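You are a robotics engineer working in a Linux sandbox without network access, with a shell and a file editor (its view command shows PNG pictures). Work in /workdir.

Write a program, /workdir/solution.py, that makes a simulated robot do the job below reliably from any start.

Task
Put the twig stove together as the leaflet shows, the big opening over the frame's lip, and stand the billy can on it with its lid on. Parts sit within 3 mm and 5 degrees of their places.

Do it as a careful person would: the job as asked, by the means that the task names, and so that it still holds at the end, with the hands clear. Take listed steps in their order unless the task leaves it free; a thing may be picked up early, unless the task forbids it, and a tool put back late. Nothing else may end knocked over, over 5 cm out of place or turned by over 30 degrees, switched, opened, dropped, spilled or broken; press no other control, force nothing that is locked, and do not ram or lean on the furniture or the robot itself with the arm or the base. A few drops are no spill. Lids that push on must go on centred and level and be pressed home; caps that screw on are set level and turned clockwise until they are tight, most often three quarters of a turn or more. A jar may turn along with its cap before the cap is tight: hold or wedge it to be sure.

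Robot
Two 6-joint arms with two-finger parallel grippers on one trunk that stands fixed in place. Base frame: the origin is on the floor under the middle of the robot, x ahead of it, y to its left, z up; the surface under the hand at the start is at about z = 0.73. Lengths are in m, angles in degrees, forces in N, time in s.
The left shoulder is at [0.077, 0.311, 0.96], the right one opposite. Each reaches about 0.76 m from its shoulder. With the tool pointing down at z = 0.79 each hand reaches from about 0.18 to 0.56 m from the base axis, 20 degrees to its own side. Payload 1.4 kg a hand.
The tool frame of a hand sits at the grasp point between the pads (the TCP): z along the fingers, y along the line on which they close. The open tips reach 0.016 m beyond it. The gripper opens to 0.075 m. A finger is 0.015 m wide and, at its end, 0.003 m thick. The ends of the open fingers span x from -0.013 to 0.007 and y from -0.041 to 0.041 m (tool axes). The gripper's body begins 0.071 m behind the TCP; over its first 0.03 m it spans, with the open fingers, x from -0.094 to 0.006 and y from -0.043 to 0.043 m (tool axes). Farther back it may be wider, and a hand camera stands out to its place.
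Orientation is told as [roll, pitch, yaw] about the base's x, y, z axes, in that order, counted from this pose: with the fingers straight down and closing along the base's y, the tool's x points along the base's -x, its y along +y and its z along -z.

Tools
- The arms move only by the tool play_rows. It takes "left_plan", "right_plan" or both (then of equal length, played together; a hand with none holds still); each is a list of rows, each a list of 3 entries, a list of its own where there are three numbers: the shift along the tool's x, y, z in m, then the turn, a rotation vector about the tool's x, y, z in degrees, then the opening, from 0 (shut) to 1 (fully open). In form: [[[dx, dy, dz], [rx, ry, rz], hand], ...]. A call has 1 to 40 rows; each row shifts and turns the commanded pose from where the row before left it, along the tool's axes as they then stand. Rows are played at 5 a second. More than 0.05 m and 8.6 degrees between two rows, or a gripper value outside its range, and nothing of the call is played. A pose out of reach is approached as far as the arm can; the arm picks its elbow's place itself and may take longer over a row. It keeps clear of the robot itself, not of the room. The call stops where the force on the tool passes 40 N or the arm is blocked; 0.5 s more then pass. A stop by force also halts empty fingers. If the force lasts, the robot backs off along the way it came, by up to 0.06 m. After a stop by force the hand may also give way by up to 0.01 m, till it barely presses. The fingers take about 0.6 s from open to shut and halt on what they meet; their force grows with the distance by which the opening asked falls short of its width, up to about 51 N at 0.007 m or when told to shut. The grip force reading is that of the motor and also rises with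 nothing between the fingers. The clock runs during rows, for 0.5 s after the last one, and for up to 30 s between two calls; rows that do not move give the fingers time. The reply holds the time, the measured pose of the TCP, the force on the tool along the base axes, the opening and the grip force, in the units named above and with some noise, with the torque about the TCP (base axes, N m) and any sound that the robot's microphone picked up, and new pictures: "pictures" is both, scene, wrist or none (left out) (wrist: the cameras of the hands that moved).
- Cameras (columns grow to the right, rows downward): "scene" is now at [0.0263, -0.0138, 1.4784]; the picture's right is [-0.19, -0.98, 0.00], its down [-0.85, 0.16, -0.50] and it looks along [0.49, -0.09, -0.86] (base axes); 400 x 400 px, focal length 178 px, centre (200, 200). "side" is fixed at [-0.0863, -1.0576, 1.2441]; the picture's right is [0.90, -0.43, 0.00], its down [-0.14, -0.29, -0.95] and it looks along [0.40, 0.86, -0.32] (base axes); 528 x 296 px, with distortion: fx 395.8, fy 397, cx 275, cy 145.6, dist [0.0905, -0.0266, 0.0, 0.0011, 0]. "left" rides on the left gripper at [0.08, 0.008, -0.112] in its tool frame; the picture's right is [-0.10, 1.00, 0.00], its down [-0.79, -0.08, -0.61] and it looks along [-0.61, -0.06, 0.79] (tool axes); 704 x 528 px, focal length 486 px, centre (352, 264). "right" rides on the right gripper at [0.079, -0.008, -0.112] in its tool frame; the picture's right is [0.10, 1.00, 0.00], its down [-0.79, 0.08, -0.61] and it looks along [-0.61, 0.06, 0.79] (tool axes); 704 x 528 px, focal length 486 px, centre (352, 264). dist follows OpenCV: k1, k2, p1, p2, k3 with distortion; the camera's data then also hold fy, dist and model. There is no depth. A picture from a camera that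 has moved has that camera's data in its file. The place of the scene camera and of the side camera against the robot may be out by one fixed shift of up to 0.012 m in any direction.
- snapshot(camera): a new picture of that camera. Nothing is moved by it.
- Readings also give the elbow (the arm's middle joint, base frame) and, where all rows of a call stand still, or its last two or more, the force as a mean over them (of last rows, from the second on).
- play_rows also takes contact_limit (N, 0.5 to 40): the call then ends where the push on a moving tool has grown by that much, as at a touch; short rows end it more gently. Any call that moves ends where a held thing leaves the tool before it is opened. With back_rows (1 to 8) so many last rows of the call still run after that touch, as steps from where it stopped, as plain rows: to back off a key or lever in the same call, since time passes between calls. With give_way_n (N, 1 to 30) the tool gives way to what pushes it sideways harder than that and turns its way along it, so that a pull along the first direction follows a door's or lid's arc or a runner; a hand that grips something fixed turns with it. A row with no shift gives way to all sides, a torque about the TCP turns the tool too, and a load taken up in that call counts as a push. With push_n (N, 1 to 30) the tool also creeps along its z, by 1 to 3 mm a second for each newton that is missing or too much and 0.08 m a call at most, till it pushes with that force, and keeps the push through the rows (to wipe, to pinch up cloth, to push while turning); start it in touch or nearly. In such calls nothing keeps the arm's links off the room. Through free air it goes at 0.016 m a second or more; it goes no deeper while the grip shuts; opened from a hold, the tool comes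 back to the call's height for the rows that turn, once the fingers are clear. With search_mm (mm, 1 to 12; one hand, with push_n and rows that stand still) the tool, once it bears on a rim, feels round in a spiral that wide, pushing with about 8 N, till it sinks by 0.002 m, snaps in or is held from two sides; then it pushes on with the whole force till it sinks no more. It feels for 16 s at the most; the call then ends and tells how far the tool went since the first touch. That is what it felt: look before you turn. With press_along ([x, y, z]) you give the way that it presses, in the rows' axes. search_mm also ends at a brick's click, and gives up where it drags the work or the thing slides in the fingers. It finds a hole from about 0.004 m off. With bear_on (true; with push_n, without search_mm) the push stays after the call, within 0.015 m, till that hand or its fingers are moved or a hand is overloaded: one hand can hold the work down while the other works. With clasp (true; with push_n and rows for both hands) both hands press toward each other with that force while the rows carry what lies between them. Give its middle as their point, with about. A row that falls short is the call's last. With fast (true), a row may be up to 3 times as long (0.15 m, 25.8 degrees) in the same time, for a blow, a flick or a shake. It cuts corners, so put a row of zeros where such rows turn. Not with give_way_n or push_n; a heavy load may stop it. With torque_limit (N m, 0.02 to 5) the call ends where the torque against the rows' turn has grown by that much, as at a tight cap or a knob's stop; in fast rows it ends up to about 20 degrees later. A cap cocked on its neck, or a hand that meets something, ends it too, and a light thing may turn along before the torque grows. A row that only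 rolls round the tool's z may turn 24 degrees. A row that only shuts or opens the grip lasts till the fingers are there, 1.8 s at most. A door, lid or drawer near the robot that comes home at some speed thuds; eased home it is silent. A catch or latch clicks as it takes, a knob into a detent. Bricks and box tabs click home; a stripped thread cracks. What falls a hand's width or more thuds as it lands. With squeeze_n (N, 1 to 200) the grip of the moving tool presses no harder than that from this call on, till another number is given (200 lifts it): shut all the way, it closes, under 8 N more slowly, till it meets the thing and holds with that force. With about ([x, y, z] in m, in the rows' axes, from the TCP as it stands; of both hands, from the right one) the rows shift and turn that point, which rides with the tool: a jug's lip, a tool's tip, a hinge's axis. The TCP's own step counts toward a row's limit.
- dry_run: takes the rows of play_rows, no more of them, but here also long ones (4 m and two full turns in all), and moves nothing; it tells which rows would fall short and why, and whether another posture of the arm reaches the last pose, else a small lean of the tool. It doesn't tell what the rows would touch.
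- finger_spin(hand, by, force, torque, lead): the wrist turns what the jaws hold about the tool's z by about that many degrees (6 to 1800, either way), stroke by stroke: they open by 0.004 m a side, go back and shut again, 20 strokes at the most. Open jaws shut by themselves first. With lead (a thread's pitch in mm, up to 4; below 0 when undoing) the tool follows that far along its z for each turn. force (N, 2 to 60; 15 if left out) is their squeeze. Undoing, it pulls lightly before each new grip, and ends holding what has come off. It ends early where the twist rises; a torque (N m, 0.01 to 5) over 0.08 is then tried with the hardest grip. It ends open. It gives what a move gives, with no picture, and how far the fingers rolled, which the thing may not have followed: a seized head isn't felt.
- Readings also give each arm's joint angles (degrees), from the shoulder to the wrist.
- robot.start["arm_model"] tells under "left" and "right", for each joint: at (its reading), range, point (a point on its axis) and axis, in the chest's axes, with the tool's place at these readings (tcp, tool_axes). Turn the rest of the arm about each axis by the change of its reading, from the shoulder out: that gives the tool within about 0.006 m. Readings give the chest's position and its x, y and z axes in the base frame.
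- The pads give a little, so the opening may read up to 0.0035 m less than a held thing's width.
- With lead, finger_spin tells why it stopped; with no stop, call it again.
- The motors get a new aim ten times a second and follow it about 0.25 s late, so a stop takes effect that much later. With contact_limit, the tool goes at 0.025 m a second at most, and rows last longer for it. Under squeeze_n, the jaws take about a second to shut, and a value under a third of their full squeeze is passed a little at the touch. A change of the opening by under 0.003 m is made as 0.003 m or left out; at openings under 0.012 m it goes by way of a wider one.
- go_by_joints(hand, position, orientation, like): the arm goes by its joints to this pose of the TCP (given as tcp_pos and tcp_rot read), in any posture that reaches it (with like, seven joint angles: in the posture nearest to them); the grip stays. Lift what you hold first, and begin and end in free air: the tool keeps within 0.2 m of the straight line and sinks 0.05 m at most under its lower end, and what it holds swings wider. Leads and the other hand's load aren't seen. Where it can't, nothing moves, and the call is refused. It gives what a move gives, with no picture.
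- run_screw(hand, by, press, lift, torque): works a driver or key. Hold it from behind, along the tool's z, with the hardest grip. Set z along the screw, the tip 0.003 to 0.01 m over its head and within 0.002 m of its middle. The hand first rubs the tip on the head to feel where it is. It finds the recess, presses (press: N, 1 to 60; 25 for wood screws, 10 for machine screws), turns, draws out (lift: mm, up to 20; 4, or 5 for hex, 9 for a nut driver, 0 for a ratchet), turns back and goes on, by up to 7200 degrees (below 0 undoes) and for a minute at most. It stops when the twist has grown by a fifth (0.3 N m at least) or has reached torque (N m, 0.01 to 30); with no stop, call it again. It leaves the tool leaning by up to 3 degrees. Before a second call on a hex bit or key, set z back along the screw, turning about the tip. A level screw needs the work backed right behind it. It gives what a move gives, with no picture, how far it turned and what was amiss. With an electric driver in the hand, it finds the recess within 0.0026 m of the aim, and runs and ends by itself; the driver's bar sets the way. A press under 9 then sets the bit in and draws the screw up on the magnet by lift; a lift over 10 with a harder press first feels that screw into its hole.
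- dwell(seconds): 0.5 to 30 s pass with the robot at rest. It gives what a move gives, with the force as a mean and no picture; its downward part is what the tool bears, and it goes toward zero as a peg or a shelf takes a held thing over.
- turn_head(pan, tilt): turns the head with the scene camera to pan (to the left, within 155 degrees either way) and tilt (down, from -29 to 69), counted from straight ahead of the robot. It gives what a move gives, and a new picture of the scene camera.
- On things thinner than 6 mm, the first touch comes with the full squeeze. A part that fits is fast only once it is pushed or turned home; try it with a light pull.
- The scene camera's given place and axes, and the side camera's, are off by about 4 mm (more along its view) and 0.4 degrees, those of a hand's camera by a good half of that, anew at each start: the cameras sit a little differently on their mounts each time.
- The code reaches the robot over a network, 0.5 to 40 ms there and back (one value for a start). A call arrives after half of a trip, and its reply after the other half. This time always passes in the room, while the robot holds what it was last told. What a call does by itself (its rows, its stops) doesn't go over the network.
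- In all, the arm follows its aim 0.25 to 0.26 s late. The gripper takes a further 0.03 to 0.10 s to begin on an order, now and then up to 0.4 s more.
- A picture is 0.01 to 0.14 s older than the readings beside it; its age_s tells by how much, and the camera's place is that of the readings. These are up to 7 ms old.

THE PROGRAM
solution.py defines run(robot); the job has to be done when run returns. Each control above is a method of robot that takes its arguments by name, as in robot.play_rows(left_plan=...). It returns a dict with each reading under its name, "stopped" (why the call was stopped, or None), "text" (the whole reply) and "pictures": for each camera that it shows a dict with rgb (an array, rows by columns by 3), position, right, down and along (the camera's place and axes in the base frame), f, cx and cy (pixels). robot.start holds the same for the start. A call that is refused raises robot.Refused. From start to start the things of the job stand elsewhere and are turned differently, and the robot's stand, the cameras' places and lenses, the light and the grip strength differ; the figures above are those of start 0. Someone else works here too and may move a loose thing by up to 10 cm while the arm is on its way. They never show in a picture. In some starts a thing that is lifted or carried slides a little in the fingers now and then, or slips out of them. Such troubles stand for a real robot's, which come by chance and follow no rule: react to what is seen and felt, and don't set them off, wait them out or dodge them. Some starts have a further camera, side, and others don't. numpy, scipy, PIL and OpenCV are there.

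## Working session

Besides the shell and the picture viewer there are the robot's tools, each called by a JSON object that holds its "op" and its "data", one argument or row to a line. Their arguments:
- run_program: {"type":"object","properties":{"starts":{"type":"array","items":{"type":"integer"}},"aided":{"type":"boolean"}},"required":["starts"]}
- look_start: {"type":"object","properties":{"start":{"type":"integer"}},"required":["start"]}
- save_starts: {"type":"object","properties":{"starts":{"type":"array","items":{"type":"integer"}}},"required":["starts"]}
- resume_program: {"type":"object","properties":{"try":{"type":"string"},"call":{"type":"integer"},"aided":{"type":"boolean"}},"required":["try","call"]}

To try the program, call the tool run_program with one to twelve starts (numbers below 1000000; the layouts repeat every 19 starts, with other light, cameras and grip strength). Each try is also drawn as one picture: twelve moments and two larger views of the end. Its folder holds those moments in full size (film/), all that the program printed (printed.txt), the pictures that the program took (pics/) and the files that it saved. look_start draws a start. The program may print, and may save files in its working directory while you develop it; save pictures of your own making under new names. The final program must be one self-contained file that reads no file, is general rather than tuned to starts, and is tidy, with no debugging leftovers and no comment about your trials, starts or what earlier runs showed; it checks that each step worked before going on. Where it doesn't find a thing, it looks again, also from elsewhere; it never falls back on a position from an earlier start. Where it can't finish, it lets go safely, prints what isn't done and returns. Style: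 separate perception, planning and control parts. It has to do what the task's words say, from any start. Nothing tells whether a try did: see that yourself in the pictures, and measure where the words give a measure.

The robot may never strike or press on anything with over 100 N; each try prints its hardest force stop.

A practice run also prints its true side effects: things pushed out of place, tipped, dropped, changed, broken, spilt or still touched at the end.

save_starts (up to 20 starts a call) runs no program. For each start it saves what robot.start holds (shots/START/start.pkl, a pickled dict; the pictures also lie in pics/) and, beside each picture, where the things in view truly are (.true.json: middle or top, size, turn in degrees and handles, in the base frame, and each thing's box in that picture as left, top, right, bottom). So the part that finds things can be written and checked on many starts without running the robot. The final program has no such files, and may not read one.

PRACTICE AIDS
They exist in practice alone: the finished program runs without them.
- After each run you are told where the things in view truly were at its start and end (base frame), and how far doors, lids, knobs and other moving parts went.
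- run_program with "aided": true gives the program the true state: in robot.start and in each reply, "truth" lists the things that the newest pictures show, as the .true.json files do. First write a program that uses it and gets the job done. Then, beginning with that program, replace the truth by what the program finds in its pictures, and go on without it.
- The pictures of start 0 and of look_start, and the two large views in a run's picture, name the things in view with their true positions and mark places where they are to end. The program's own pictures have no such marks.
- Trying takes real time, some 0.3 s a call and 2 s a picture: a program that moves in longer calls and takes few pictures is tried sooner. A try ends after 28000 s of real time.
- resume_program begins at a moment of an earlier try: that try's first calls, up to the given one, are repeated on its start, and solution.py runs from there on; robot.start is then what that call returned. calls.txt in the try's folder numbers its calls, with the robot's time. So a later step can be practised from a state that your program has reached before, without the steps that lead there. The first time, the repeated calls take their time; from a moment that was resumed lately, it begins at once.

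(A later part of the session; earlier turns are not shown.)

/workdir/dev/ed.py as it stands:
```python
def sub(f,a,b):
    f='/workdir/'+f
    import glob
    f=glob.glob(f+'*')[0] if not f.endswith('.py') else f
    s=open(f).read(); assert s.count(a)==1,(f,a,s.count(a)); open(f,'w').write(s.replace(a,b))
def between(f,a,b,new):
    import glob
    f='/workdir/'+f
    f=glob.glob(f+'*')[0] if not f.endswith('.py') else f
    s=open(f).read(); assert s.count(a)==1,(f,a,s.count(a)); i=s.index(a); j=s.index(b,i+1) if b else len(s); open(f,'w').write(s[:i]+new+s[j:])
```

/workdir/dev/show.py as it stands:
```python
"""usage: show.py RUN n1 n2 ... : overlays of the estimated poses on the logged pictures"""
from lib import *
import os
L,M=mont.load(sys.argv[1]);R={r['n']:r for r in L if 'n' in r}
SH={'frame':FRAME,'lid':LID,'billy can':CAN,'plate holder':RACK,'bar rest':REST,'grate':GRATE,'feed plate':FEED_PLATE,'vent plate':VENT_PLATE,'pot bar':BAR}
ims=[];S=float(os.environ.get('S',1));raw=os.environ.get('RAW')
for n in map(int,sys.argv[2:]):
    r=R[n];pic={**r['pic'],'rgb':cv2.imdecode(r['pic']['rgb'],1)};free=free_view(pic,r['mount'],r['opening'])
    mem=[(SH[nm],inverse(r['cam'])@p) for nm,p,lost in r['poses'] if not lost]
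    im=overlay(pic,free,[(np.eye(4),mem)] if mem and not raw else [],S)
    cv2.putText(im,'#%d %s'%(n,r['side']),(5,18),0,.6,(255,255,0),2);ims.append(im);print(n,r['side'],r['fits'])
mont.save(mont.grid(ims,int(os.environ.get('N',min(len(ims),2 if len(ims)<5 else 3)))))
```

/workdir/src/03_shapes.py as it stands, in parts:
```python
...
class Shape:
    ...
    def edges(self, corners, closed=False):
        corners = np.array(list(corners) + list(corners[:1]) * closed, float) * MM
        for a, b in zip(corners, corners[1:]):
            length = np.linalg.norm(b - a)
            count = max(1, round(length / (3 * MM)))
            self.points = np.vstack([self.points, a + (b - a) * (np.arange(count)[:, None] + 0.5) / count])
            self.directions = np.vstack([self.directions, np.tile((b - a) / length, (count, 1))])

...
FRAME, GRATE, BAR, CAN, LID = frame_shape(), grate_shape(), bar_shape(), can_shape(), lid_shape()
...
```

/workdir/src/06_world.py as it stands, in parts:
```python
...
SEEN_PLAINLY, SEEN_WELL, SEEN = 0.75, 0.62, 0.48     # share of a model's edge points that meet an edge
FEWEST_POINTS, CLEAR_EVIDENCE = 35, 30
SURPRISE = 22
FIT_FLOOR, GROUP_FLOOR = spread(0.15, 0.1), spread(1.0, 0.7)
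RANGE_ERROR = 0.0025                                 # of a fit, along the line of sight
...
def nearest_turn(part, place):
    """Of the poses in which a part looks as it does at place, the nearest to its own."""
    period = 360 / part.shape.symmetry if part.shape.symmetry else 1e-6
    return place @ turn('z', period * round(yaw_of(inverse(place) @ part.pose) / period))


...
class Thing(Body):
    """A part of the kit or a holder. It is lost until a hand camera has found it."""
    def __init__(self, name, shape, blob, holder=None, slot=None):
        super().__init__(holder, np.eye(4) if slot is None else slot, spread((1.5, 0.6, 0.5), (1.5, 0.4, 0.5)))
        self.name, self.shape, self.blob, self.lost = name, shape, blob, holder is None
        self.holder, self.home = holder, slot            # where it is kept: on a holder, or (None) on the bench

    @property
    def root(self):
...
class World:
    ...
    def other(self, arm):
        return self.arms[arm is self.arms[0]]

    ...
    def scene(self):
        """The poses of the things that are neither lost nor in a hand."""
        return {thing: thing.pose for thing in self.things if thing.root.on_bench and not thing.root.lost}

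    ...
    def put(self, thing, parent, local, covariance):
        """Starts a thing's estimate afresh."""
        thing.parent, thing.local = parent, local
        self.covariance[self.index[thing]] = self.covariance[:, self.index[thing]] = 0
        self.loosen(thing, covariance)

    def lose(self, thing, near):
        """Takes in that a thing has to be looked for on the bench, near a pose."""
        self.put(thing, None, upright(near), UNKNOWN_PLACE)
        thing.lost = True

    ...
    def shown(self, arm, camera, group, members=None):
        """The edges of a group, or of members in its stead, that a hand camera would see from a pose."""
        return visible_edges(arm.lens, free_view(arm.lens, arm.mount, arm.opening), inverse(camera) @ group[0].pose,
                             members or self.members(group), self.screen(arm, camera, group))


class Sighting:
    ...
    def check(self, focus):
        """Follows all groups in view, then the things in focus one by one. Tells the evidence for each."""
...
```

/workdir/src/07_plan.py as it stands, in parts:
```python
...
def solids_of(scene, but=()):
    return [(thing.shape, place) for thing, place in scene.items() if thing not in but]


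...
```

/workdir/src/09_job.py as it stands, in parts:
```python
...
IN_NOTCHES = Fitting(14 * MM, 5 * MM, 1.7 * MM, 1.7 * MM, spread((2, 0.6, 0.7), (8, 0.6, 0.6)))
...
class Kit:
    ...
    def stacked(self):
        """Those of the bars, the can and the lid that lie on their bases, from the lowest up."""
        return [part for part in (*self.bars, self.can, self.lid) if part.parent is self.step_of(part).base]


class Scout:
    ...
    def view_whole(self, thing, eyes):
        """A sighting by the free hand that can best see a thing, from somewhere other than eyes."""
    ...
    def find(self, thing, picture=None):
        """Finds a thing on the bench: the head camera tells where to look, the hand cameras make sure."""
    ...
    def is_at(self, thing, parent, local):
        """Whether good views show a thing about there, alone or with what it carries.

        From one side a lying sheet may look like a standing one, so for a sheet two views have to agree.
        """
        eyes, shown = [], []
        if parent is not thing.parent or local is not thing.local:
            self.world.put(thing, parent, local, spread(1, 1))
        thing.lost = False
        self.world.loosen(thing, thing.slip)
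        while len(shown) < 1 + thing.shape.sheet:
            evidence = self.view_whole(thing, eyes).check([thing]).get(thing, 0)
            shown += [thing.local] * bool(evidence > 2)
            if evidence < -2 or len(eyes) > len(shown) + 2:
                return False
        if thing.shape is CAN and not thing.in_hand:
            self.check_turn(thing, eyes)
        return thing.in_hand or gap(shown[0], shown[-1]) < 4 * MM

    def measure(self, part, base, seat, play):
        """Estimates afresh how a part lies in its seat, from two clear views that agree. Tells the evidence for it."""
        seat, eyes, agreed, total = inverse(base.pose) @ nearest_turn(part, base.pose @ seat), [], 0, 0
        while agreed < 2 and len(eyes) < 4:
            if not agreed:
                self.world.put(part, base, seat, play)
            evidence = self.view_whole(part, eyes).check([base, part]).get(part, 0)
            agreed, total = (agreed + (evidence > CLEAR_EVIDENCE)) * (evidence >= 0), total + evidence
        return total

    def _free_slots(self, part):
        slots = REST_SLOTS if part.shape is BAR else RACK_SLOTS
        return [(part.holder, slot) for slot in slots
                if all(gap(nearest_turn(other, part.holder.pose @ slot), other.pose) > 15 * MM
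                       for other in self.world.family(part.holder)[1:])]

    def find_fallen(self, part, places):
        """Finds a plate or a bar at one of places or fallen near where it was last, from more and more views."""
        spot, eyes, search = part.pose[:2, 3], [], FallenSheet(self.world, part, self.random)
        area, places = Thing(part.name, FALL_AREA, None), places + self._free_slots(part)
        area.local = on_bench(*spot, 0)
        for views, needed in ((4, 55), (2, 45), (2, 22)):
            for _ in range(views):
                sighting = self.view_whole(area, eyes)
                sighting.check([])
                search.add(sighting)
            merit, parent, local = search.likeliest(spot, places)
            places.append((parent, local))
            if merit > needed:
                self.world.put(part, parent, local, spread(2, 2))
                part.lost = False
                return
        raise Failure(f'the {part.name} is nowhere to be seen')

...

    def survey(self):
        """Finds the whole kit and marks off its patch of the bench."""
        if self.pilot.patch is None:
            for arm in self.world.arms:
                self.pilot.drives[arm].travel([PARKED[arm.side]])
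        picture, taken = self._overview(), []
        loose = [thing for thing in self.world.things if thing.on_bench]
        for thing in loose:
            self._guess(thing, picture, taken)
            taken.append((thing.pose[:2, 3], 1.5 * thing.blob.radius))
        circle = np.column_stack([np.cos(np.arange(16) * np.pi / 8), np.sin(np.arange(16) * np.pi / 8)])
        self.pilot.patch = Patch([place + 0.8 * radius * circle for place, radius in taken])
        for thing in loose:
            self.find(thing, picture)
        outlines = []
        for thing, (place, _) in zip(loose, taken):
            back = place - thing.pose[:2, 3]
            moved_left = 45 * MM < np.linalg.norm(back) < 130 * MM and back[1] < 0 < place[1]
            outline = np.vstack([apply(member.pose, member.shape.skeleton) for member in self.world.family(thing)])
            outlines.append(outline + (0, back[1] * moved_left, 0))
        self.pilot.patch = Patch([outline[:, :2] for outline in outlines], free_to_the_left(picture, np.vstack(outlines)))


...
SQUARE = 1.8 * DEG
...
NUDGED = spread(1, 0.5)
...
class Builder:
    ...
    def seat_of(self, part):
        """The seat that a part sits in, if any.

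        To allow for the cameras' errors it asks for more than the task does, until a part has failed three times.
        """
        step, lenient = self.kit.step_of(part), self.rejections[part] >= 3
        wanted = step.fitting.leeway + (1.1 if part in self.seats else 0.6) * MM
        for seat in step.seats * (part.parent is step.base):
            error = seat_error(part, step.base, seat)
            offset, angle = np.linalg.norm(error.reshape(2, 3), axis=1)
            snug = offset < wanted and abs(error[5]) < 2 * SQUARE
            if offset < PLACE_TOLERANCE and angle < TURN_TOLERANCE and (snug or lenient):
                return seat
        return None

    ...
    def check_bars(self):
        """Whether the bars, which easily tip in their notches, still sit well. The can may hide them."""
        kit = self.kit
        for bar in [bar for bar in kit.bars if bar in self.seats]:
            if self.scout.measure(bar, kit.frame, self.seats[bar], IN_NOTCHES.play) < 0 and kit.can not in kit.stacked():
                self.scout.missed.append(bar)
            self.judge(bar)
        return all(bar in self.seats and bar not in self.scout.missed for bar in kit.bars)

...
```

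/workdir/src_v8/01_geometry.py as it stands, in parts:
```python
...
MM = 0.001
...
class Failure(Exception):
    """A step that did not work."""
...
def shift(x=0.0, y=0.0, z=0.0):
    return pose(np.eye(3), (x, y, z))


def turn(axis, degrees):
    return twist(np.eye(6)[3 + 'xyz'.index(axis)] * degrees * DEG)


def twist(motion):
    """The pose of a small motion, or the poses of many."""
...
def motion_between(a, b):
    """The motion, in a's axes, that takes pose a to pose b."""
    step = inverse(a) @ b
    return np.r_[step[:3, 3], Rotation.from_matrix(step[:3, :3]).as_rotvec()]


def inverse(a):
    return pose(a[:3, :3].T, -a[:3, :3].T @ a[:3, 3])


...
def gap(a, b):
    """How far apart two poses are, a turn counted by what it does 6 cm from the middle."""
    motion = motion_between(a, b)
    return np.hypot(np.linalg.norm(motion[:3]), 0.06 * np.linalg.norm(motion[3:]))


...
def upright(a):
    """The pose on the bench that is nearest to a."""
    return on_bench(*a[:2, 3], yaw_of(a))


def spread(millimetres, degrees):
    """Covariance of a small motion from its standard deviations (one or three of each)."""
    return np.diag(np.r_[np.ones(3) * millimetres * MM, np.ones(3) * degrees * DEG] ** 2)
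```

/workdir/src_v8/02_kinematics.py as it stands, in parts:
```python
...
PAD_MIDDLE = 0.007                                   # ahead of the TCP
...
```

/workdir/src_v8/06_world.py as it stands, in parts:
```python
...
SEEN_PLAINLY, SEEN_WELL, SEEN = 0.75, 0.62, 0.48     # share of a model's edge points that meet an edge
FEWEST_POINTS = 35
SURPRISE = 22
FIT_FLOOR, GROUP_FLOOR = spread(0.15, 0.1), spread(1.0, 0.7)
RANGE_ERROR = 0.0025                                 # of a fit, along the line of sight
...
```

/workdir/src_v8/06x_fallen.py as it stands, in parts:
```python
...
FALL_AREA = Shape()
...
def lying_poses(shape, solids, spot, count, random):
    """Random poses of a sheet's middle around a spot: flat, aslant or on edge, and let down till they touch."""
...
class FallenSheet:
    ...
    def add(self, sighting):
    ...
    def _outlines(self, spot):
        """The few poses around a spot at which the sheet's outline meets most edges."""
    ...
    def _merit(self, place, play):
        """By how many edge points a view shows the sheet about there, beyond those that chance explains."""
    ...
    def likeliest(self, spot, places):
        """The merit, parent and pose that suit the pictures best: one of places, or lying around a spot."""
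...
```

```bash
cd /workdir; awk '$1>=1190 && $1<=1500' runs/035_start140/trace.txt | cut -c1-160 | head -90; grep -n "Setb" runs/035_start140/trace.txt | head
```

```text
1193    likeliest 56
1193    found at[364.  23. 733.] slope 4  [([0.301, 0.003, 0.747], 0), ([0.379, 0.033, 0.731], 90)]
1193  take_up pot bar right m3 grip [-38.  15.  12.] [ 0. -1. -0.] tool z [-0.1 -0.  -1. ] open 40
1193   hover right tilt4 30.0 533.3
1218   #93 r bar:0.84n81 d3.6,1.6 | frame*:0.79n303 d1.3,0.1 | rest*:0.80n163 d0.7,0.1
1220   settle 2 moves -> 1.0
1221   #94 r bar:0.79n89 d2.1,1.6 | frame*:0.76n274 d0.5,0.1 | rest*:0.82n125 d0.4,0.0
1222   settle 1 moves -> 0.8
1225   settle 2 moves -> 1.0
1225   arrive True [-0.4 -0.9 -0.8]
1228   sink from [-0.4 -0.9 -5.8] to -5: -0.2,-1.3,-1.6/-0.3 0.1,-0.7,0.6/1.6 -0.0,-0.6,0.7/5.5 -0.4,-0.9,1.2/9.0
1230   width 22.9
1238  after take_up: width 22.9 [([0.3, 0.002, 0.747], 0), ([0.37, 0.043, 0.792], 87)]
1238  relocate pot bar 
1249   #95 l bar:0.54/0.54n139 d26.9,13.7 | frame*:0.70n773 d4.4,0.4 | can:0.79n187 d3.1,0.5 | holder:0.92n113 d4.8,0.9 | rest*:0.78n290 d3.9,0.4
1256   !! rebase [ 70.8  45.2   1.6  12.5 -66.  -41.3]
1260   #96 l bar:0.46/0.50n150 (-24.7) | frame*:0.70n583 d2.6,0.3 | can:0.84n123 d2.5,0.2 | holder:0.65n113 d3.1,0.5 | rest*:0.79n291 d0.4,0.1
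1260  relocate pot bar 
1273   #97 l bar:0.53/0.52n94 d18.1,11.7 | frame*:0.67n721 d12.7,1.5 | can:0.88n207 d1.4,0.1 | holder:0.98n64 d6.9,0.5 | rest*:0.85n290 d2.3,0.3
1285   #98 l bar:0.52/0.47n43 d15.9,2.4 | frame*:0.78n902 d3.6,0.3 | lid:0.67n124 d0.9,0.1 | can:0.77n216 d2.0,0.2 | rest*:0.88n289 d0.4,0.0
1285  put_back right 
1288   hand_over right pot bar 
1301    relocate pot bar 
1308     #99 l bar:0.47/0.53n123 (-19.7) | frame*:0.75n1254 d3.0,0.3 | lid:0.50/0.51n107 d5.8,0.4 | can:0.86n206 d5.0,0.1 | rest*:0.86n262 d1.7,0.1
1308  put_back right 
1311   hand_over right pot bar 
1317    relocate pot bar 
1323     #100 l bar:0.42/0.38n98 (-29.0) | lid:0.40/0.44n168 (-37.5) | rest*:0.95n127 d2.7,0.3
1323  put_back right 
1326   hand_over right pot bar 
1336    relocate pot bar 
1348     #101 l bar:0.66n130 d37.4,10.7 | frame*:0.71n1654 d4.3,0.4 | lid:0.52/0.53n162 d1.1,0.1 | can:0.82n355 d1.9,0.1 | rest*:0.93n217 d0.3,0.0
1361     #102 l bar:0.63n137 d15.3,6.6 | frame*:0.81n1600 d11.7,1.2 | can:0.84n361 d0.9,0.1 | holder:0.92n64 d3.7,0.3 | rest*:0.99n36 d0.6,0.1
1378    !! rebase [-0.1  0.2  0.2  0.6 -0.2  0.9]
1380    settle 2 moves -> 1.0
1383    arrive True [ 0.3  0.5 -0.4]
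1385    width 0.0
1390  put_back right 
1392   hand_over right pot bar 
1397    relocate pot bar 
1413     #103 l bar:0.48/0.47n89 (-17.1) | frame*:0.83n772 d0.6,0.0 | can:0.81n313 d1.9,0.2
1413  put_back right 
1413   hand_over right pot bar 
1419    relocate pot bar 
1426     #104 l bar:0.50/0.47n81 d25.4,24.6 | frame*:0.79n1270 d0.6,0.1 | can:0.90n132 d1.0,0.1 | holder:0.95n155 d0.8,0.1
1436     #105 l bar:0.50/0.62n137 d32.3,16.3 | frame*:0.42/0.42n375 (-87.0) | frame:0.15/0.23n30 (-37.5) | lid:0.37/0.38n201 (-51.2) | rest*:0.93n94 d6.1,0.8
1451    settle 1 moves -> 1.1
1454    arrive True [-0.4  1.   0.9]
1456    width 0.0
1460  put_back right 
1462  put_back right 
1467  put_back right 
1473  put_back right 
1475  put_back right 
1477  put_back right 
1478  put_back right 
1480  put_back right 
1485  put_back right 
1488  put_back right 
1490  put_back right 
1494  put_back right 
1497  put_back right 
251:Setback: the right arm was stopped (stopped in row 7 (right hand): the held thing left the tool; the commanded pose is now the measured one).
278:Setback: the pot bar does not show in the hand.
286:Setback: the pot bar does not show in the hand.
291:Setback: the pot bar does not show in the hand.
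301:Setback: the left hand did not get hold of the pot bar.
306:Setback: the pot bar does not show in the hand.
315:Setback: the left hand did not get hold of the pot bar.
317:Setback: the pot bar cannot be passed to the other hand.
319:Setback: the pot bar cannot be passed to the other hand.
321:Setback: the pot bar cannot be passed to the other hand.
```

```bash
cd /workdir/dev; N=4 S=0.75 python3 show.py 035_start140 94 95 96 97 98 99 101 102 104 105 >/dev/null; cp ../v/a.png ../v/b.png; cat ../src/06x*.py
```

```text
# ======================================================================================================
# Perception: a plate or a bar that has fallen, and may lie or lean in any way
# ======================================================================================================

FALL_RADIUS = 0.15
FALL_AREA = Shape()
FALL_AREA.cylinder(130, (0, 30))
LOW_THING = 35 * MM                                  # a sheet lies on lower things and leans against higher ones


def support_heights(solids, points):
    """The height of the bench, or of the low solids on it, under each of these points."""
    low, size = points.reshape(-1, 3).min(0)[:2], 2 * MM
    cells = ((points[..., :2] - low) / size).astype(int)
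    heights = np.full(cells.reshape(-1, 2).max(0) + 1, BENCH_Z, np.float32)
    for shape, place in solids:
        for box in shape.boxes:
            corners = apply(place, np.array(list(itertools.product(*box))))
            if corners[:, 2].max() < BENCH_Z + LOW_THING:
                outline, mask = ((corners[:, :2] - low) / size).astype(np.int32), np.zeros(heights.shape, np.uint8)
                cv2.fillConvexPoly(mask, cv2.convexHull(outline[:, ::-1].copy()), 1)
                heights = np.maximum(heights, mask * corners[:, 2].max())
    return heights[cells[..., 0], cells[..., 1]]


def face_points(shape, across, up):
    """Points on a sheet's middle plane, from its middle, at these shares of its half width and half height."""
    return np.column_stack([across, np.zeros(len(across)), up]) * shape.half


def lying_poses(shape, solids, spot, count, random):
    """Random poses of a sheet's middle around a spot: flat, aslant or on edge, and let down till they touch."""
    kind = random.random(count)
    steep = kind > 0.7
    tilt = np.where(steep, np.minimum(random.uniform(25, 110, count), 90), random.uniform(0, 25, count) * (kind > 0.15))
    spin = np.where(steep, 90 * random.integers(0, 2, count), random.uniform(0, 180, count))
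    heading, bearing = random.uniform(0, 360, (2, count))
    places = np.tile(np.eye(4), (count, 1, 1))
    places[:, :3, :3] = Rotation.from_euler('ZXY', np.column_stack([heading, 90 - tilt, spin]), degrees=True).as_matrix()
    places[:, :2, 3] = spot + np.column_stack(_turned(FALL_RADIUS * random.random(count) ** 0.6, 0, bearing * DEG))
    points = apply(places, face_points(shape, *np.mgrid[-1:1:5j, -1:1:5j].reshape(2, -1)))
    places[:, 2, 3] = (support_heights(solids, points) - points[..., 2]).max(1) + MM
    return places


class FallenSheet:
    """Finds a sheet in several pictures at once, by the edges that the known things do not account for."""

    def __init__(self, world, part, random):
        self.world, self.part, self.random, self.views = world, part, random, []

    def add(self, sighting):
        world, arm, photo = self.world, sighting.arm, sighting.photo
        known = np.zeros(photo.free.shape, np.uint8)
        for thing in world.scene():
            edges = world.shown(arm, arm.camera.pose, [thing])
            for pixel, along in zip(edges.pixels, 3 * edges.normals[:, ::-1] * (-1, 1)):
                cv2.line(known, *(tuple(np.round(pixel + way).astype(int)) for way in (along, -along)), 1, 5)
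        self.views.append((photo, Photo(photo.picture, photo.free & (known == 0)), arm.camera.pose,
                           world.screen(arm, arm.camera.pose, [self.part])))

    @staticmethod
    def _facing(places):
        """How much a view counts, from poses in its camera's axes: seen edge on, a sheet fits any long line."""
        cosines = (places[..., :3, 1] * places[..., :3, 3]).sum(-1) / np.linalg.norm(places[..., :3, 3], axis=-1)
        return np.clip(4 * abs(cosines) - 0.6, 0, 1)

    def _scores(self, places, level):
        """How well the outline fits at many poses. All four sides have to, for the bench has long seams."""
        corners, total = face_points(self.part.shape, (-1, 1, 1, -1), (-1, -1, 1, 1)), 0
        for _, unknown, camera, _ in self.views:
            seen = inverse(camera) @ places
            total = total + self._facing(seen)[:, None] * unknown.side_scores(apply(seen, corners), level)
        return np.log(np.maximum(total, 0) / len(self.views) + 0.04) @ np.sqrt(self.part.shape.half[[0, 2, 0, 2]])

    def _climb(self, place):
        best = place[None]
        for level, size in ((3, 6), (2, 4), (2, 3), (1, 2), (1, 1.2), (0, 0.8), (0, 0.5)):
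            steps = twist(self.random.normal(size=(400, 6)) * size * np.repeat([MM, 1.2 * DEG], 3))
            trials = np.vstack([best, best[np.arange(400) % len(best)] @ steps])
            best = trials[np.argsort(-self._scores(trials, level))[:8]]
        return best[0]

    def _outlines(self, spot):
        """The few poses around a spot at which the sheet's outline meets most edges."""
        solids, kept = solids_of(self.world.scene()), []
        for _ in range(12):
            places = lying_poses(self.part.shape, solids, spot, 40000, self.random)
            kept.append(places[np.argsort(-self._scores(places, 2))[:50]])
        climbed = [self._climb(place) for place in self._distinct(np.vstack(kept), 2, 40)]
        return self._distinct(np.array(climbed), 0, 5)

    def _distinct(self, places, level, count):
        """The best of these poses, leaving out those that lie close to a better one."""
        places, kept = places[np.argsort(-self._scores(places, level))], []
        while len(places) and len(kept) < count:
            kept.append(places[0])
            places = places[np.linalg.norm(places[:, :3, 3] - places[0, :3, 3], axis=1) > 6 * MM]
        return kept

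    def _merit(self, place, play):
        """By how many edge points a view shows the sheet about there, beyond those that chance explains."""
        total = 0
        for photo, _, camera, blocked in self.views:
            seen = inverse(camera) @ place
            fit = photo.match([(self.part.shape, np.eye(4))], [seen], play, blocked)
            total += self._facing(seen @ self.part.shape.middle) * fit.count * (fit.share - SEEN)
        return total / len(self.views)

    def likeliest(self, spot, places):
        """The merit, parent and pose that suit the pictures best: one of places, or lying around a spot."""
        shape = self.part.shape
        turns = (0, 180) if shape is BAR else (0, 90, 180, 270)
        rated = [(self._merit(local, spread(1, 1)), None, local) if parent is None else
                 (1.2 * self._merit(parent.pose @ local, spread(1.5, (4, 1, 1))) + 8, parent, local)
                 for parent, local in places + [(None, place @ turn('y', angle) @ inverse(shape.middle))
                                                for place in self._outlines(spot) for angle in turns]]
        return max(rated, key=lambda option: option[0])
```

View /workdir/v/b.png

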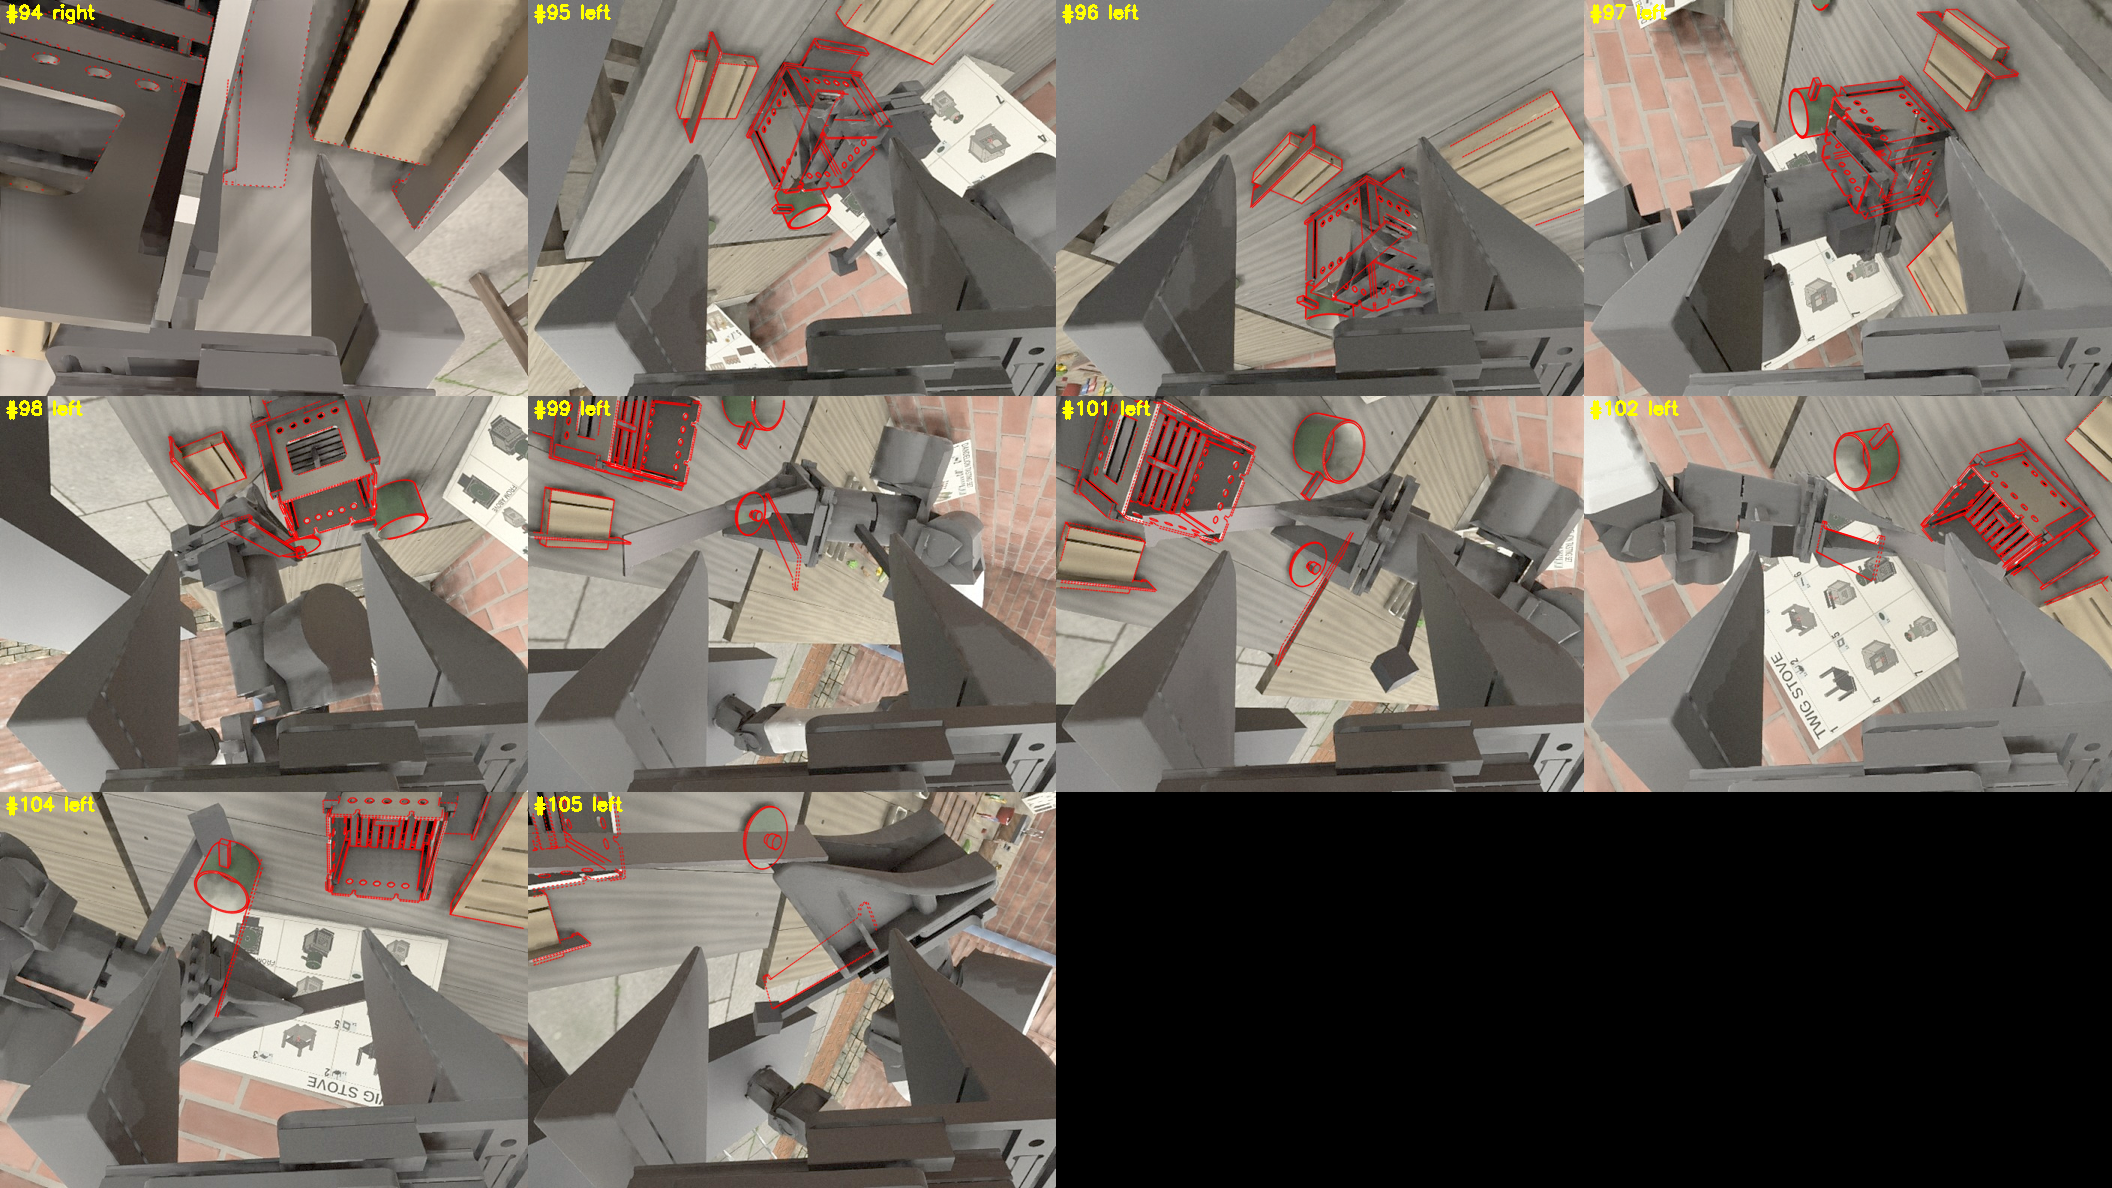

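```bash
cd /workdir; grep -h -A40 "take_up pot bar" runs/0[23]*/trace.txt | grep -E "take_up pot|after take_up|handed|Setb" | cut -c1-170 | head -60; sed -n 1,113p src/01_*.py
```

```text
 789  take_up pot bar left m13 grip [-39.5  14.8  12. ] [ 0.2 -1.  -0. ] tool z [-0.1 -0.1 -1. ] open 40
 806  after take_up: width 39.9 [([0.528, -0.046, 0.843], 0), ([0.346, 0.023, 0.747], 90)]
Setback: the pot bar is not where it was.
Setback: no hand can take up what has fallen.
Setback: no hand can take up what has fallen.
Setback: no hand can take up what has fallen.
Setback: no hand can take up what has fallen.
Setback: no hand can take up what has fallen.
Setback: no hand can take up what has fallen.
Setback: no hand can take up what has fallen.
 101  take_up pot bar left m2 grip [36.5 14.8 12. ] [ 0.2 -1.  -0. ] tool z [-0.1 -0.2 -1. ] open 40
 133  after take_up: width 22.8 [([0.313, 0.027, 0.747], 0), ([0.347, 0.028, 0.845], 90)]
 186    handed [-3.3  0.  28.2] [ 0.5  0.  -0.9]
 617  take_up pot bar left m16 grip [25. 15. 12.] [ 0. -1. -0.] tool z [ 0.1  0.2 -1. ] open 40
 643  after take_up: width 23.1 [([0.411, 0.064, 0.843], 90), ([0.562, 0.016, 0.843], 0)]
 686    handed [-4.1  0.  27.7] [ 0.6  0.  -0.8]
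2066  take_up pot bar right m13 grip [44.8  0.  24. ] [ 0.  0. -1.] tool z [-0.1 -0.1 -1. ] open 16
2098  after take_up: width 1.7 [([0.318, -0.03, 0.852], 5), ([0.345, -0.015, 0.747], 0)]
1193  take_up pot bar right m3 grip [-38.  15.  12.] [ 0. -1. -0.] tool z [-0.1 -0.  -1. ] open 40
1238  after take_up: width 22.9 [([0.3, 0.002, 0.747], 0), ([0.37, 0.043, 0.792], 87)]
Setback: the pot bar does not show in the hand.
Setback: the pot bar does not show in the hand.
Setback: the pot bar does not show in the hand.
Setback: the left hand did not get hold of the pot bar.
"""Put the twig stove together and stand the billy can on it, lid on.

Perception  fits edge models of the parts to the hand cameras' pictures and keeps one Kalman filter
            over the places of all things and over the errors of both arms.
Planning    picks the building site, the grips, the views and collision-free paths.
Control     plays paths on the soft arms and trims them by their readings.
The job     takes the leaflet's steps in order and checks each one.

Poses are 4x4 matrices in metres. A small motion is a 6-vector: shift, then rotation vector.
"""
import copy
import functools
import itertools
from collections import Counter, namedtuple

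import cv2
import numpy as np
from scipy.sparse.csgraph import dijkstra
from scipy.spatial import ConvexHull, KDTree
from scipy.spatial.distance import cdist
from scipy.spatial.transform import Rotation

MM = 0.001
DEG = np.pi / 180
BENCH_Z = 0.73
LEFT, RIGHT = 'left', 'right'


class Failure(Exception):
    """A step that did not work."""


# ======================================================================================================
# Geometry
# ======================================================================================================

def pose(rotation, position):
    result = np.eye(4)
    result[:3, :3], result[:3, 3] = rotation, position
    return result


def shift(x=0.0, y=0.0, z=0.0):
    return pose(np.eye(3), (x, y, z))


def turn(axis, degrees):
    return twist(np.eye(6)[3 + 'xyz'.index(axis)] * degrees * DEG)


def twist(motion):
    """The pose of a small motion, or the poses of many."""
    motion = np.asarray(motion, float)
    result = np.zeros(motion.shape[:-1] + (4, 4))
    result[..., :3, :3] = Rotation.from_rotvec(motion[..., 3:]).as_matrix()
    result[..., :3, 3], result[..., 3, 3] = motion[..., :3], 1
    return result


def motion_between(a, b):
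    """The motion, in a's axes, that takes pose a to pose b."""
    step = inverse(a) @ b
    return np.r_[step[:3, 3], Rotation.from_matrix(step[:3, :3]).as_rotvec()]


def inverse(a):
    return pose(a[:3, :3].T, -a[:3, :3].T @ a[:3, 3])


def apply(a, points):
    return points @ np.swapaxes(a[..., :3, :3], -1, -2) + (a[..., None, :3, 3] if a.ndim > 2 else a[:3, 3])


def adjoint(a):
    """Carries a small motion from a's axes to those that a is given in."""
    result = np.zeros((6, 6))
    result[:3, :3] = result[3:, 3:] = a[:3, :3]
    result[:3, 3:] = np.cross(a[:3, 3], a[:3, :3].T).T
    return result


def line(a, b, count):
    """Poses from a (left out) straight to b."""
    return a @ twist(np.linspace(0, 1, count + 1)[1:, None] * motion_between(a, b))


def gap(a, b):
    """How far apart two poses are, a turn counted by what it does 6 cm from the middle."""
    motion = motion_between(a, b)
    return np.hypot(np.linalg.norm(motion[:3]), 0.06 * np.linalg.norm(motion[3:]))


def raised(a, height):
    return shift(z=height) @ a


def on_bench(x, y, yaw):
    return shift(x, y, BENCH_Z) @ turn('z', yaw)


def yaw_of(a):
    return np.arctan2(a[1, 0], a[0, 0]) / DEG


def upright(a):
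    """The pose on the bench that is nearest to a."""
    return on_bench(*a[:2, 3], yaw_of(a))


def spread(millimetres, degrees):
    """Covariance of a small motion from its standard deviations (one or three of each)."""
    return np.diag(np.r_[np.ones(3) * millimetres * MM, np.ones(3) * degrees * DEG] ** 2)
```

```bash
cd /workdir/dev; cat > e.py <<'E'
from ed import *
sub('src/06_', """        thing.parent, thing.local = parent, local
        self.covariance[self.index[thing]] = self.covariance[:, self.index[thing]] = 0
""", """        thing.parent, thing.local, thing.start = parent, local, local
        self.covariance[self.index[thing]] = self.covariance[:, self.index[thing]] = 0
""")
sub('src/06_', """        self.holder, self.home = holder, slot            # where it is kept: on a holder, or (None) on the bench
""", """        self.holder, self.home = holder, slot            # where it is kept: on a holder, or (None) on the bench
        self.start = self.local                          # where its estimate was last started afresh
""")
sub('src/06_', "FEWEST_POINTS, CLEAR_EVIDENCE = 35, 30\nSURPRISE = 22\n", "FEWEST_POINTS = 35\nSURPRISE = 22\n")
sub('src/06x', "# Perception: a plate or a bar that has fallen, and may lie or lean in any way", "# Perception: a plate or a bar that has fallen, or has swung round in the fingers")
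sub('src/06x', """class FallenSheet:
    \"\"\"Finds a sheet in several pictures at once, by the edges that the known things do not account for.\"\"\"

    def __init__(self, world, part, random):
        self.world, self.part, self.random, self.views = world, part, random, []
""", """def swung_poses(part, count, random):
    \"\"\"Random poses of a held sheet's middle: since it was pinched it may have slid, and swung about the pads.\"\"\"
    pads, swings = shift(z=PAD_MIDDLE), twist(np.outer(random.uniform(-np.pi, np.pi, count), np.eye(6)[4]))
    slides = twist(random.normal(size=(count, 6)) * np.sqrt(np.diag(spread((7, 1, 7), (2, 0, 2)))))
    return part.parent.pose @ pads @ slides @ swings @ inverse(pads) @ part.start @ part.shape.middle


class StraySheet:
    \"\"\"Finds a sheet in several pictures at once, by the edges that the known things do not account for.\"\"\"

    def __init__(self, world, part, random):
        self.world, self.part, self.random, self.views = world, part, random, []
        self.spot = part.parent.pose if part.in_hand else upright(part.pose)
""")
sub('src/06x', """    def _outlines(self, spot):
        \"\"\"The few poses around a spot at which the sheet's outline meets most edges.\"\"\"
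        solids, kept = solids_of(self.world.scene()), []
        for _ in range(12):
            places = lying_poses(self.part.shape, solids, spot, 40000, self.random)
""", """    def _outlines(self):
        \"\"\"The few poses around its spot at which the sheet's outline meets most edges.\"\"\"
        part, solids, kept = self.part, solids_of(self.world.scene()), []
        for _ in range(3 if part.in_hand else 12):
            places = (swung_poses(part, 40000, self.random) if part.in_hand else
                      lying_poses(part.shape, solids, self.spot[:2, 3], 40000, self.random))
""")
between('src/06x', "    def likeliest(self, spot, places):", None, '''    def likeliest(self, places):
        """The merit, parent and pose that suit the pictures best: one of places, or any around the spot."""
        part, rated = self.part, []
        turns = (0,) if part.in_hand else (0, 180) if part.shape is BAR else (0, 90, 180, 270)
        for outline, angle in itertools.product(self._outlines(), turns):
            place = outline @ turn('y', angle) @ inverse(part.shape.middle)
            places = places + [(part.parent, inverse(part.parent.pose) @ place if part.in_hand else place)]
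        for parent, local in places:
            place = local if parent is None else parent.pose @ local
            held_up = isinstance(parent, Thing)
            merit = 1.2 * self._merit(place, spread(1.5, (4, 1, 1))) + 8 if held_up else self._merit(place, spread(1, 1))
            rated.append((merit, parent, local))
        return max(rated, key=lambda option: option[0])
''')
sub('src/09_', """        return thing.in_hand or gap(shown[0], shown[-1]) < 4 * MM
""", """        return gap(shown[0], shown[-1]) < 4 * MM
""")
between('src/09_', "    def measure(self, part, base, seat, play):", "    def _free_slots", '''    def measure(self, part, base, seat, play):
        """Estimates afresh how a part lies in its seat, and tells whether it shows there.

        One view may mistake a sheet's faces for each other. So unless two show it square, the median of three counts.
        """
        seat, eyes, errors = inverse(base.pose) @ nearest_turn(part, base.pose @ seat), [], []
        while len(eyes) < 5 and len(errors) < 2 + any(np.linalg.norm(error[3:]) > SQUARE for error in errors):
            self.world.put(part, base, seat, play)
            if self.view_whole(part, eyes).check([base, part]).get(part, 0) > 10:
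                errors.append(motion_between(seat, part.local))
        self.world.put(part, base, seat @ twist(np.median(errors or [np.zeros(6)], 0)), NUDGED)
        return bool(errors)

''')
between('src/09_', "    def find_fallen(self, part, places):", "    def survey", '''    def find_stray(self, part, places):
        """Finds a plate or a bar at one of places, or else in its hand or fallen, from more and more views."""
        eyes, search, area = [], StraySheet(self.world, part, self.random), Thing(part.name, FALL_AREA, None)
        area.local = shift(*search.spot[:3, 3])
        for views, needed in ((4, 55), (2, 45), (2, 22)):
            for _ in range(views):
                sighting = self.view_whole(area, eyes)
                sighting.check([])
                search.add(sighting)
            merit, parent, local = search.likeliest(places)
            places = places + [(parent, local)]
            if merit > needed:
                self.world.put(part, parent, local, spread(2, 2))
                part.lost = False
                return
        raise Failure(f'the {part.name} is nowhere to be seen')

    def relocate(self, thing, places):
        """Looks for a missed thing at these places, which are (parent, pose), and then all round."""
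        last_seen = thing.pose
        if not any(self.is_at(thing, parent, local) for parent, local in places):
            if thing.in_hand and thing.shape.sheet:
                self.world.put(thing, thing.parent, thing.start, spread(2, 2))
                thing.lost = True
                self.find_stray(thing, [])
            elif thing.in_hand:
                raise Failure(f'the {thing.name} does not show in the hand')
            elif thing.shape.sheet:
                self.world.lose(thing, last_seen)
                self.find_stray(thing, places + self._free_slots(thing))
            else:
                self.world.lose(thing, last_seen)
                self.find(thing)
        self.missed = [other for other in self.missed if other is not thing]

''')
sub('src/09_', "snug = offset < wanted and abs(error[5]) < 2 * SQUARE", "snug = offset < wanted and angle < 2 * SQUARE")
sub('src/09_', """            if self.scout.measure(bar, kit.frame, self.seats[bar], IN_NOTCHES.play) < 0 and kit.can not in kit.stacked():
""", """            if not self.scout.measure(bar, kit.frame, self.seats[bar], IN_NOTCHES.play) and kit.can not in kit.stacked():
""")
E
python3 e.py; grep -n "lost" ../src/0*.py | cut -c1-190
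```

```text
../src/06_world.py:49:    """A part of the kit or a holder. It is lost until a hand camera has found it."""
../src/06_world.py:53:        self.name, self.shape, self.blob, self.lost = name, shape, blob, holder is None
../src/06_world.py:147:        """The poses of the things that are neither lost nor in a hand."""
../src/06_world.py:148:        return {thing: thing.pose for thing in self.things if thing.root.on_bench and not thing.root.lost}
../src/06_world.py:181:        thing.lost = True
../src/06_world.py:245:                  if thing not in apart and not thing.root.lost]
../src/06_world.py:296:        for root in dict.fromkeys(thing.root for thing in focus + self.world.things if not thing.root.lost):
../src/06_world.py:306:        """Looks for a lost thing on the bench near its guessed place, at any turn; tells how well it shows."""
../src/07_plan.py:467:    """The room that an arm has now. While a thing is lost, that is only what lies above the kit."""
../src/07_plan.py:469:    floor = BENCH_Z + KIT_HEIGHT * any(thing.lost for thing in world.things)
../src/09_job.py:124:        """Whether the hand cameras find a lost thing near its guessed place, and which way it is turned.
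../src/09_job.py:129:        while thing.lost and len(places) < 4 and len(eyes) < len(places) + 2:
../src/09_job.py:134:                thing.lost = not self.check_turn(thing, eyes)
../src/09_job.py:140:                    thing.lost = False
../src/09_job.py:142:        return not thing.lost
../src/09_job.py:150:                      if other.on_bench and not other.lost and other not in self.missed]
../src/09_job.py:167:        thing.lost = False
../src/09_job.py:210:                part.lost = False
../src/09_job.py:220:                thing.lost = True
../src/09_job.py:532:            self.scout.relocate(thing, [] if thing.lost else [(thing.parent, thing.local)])
```

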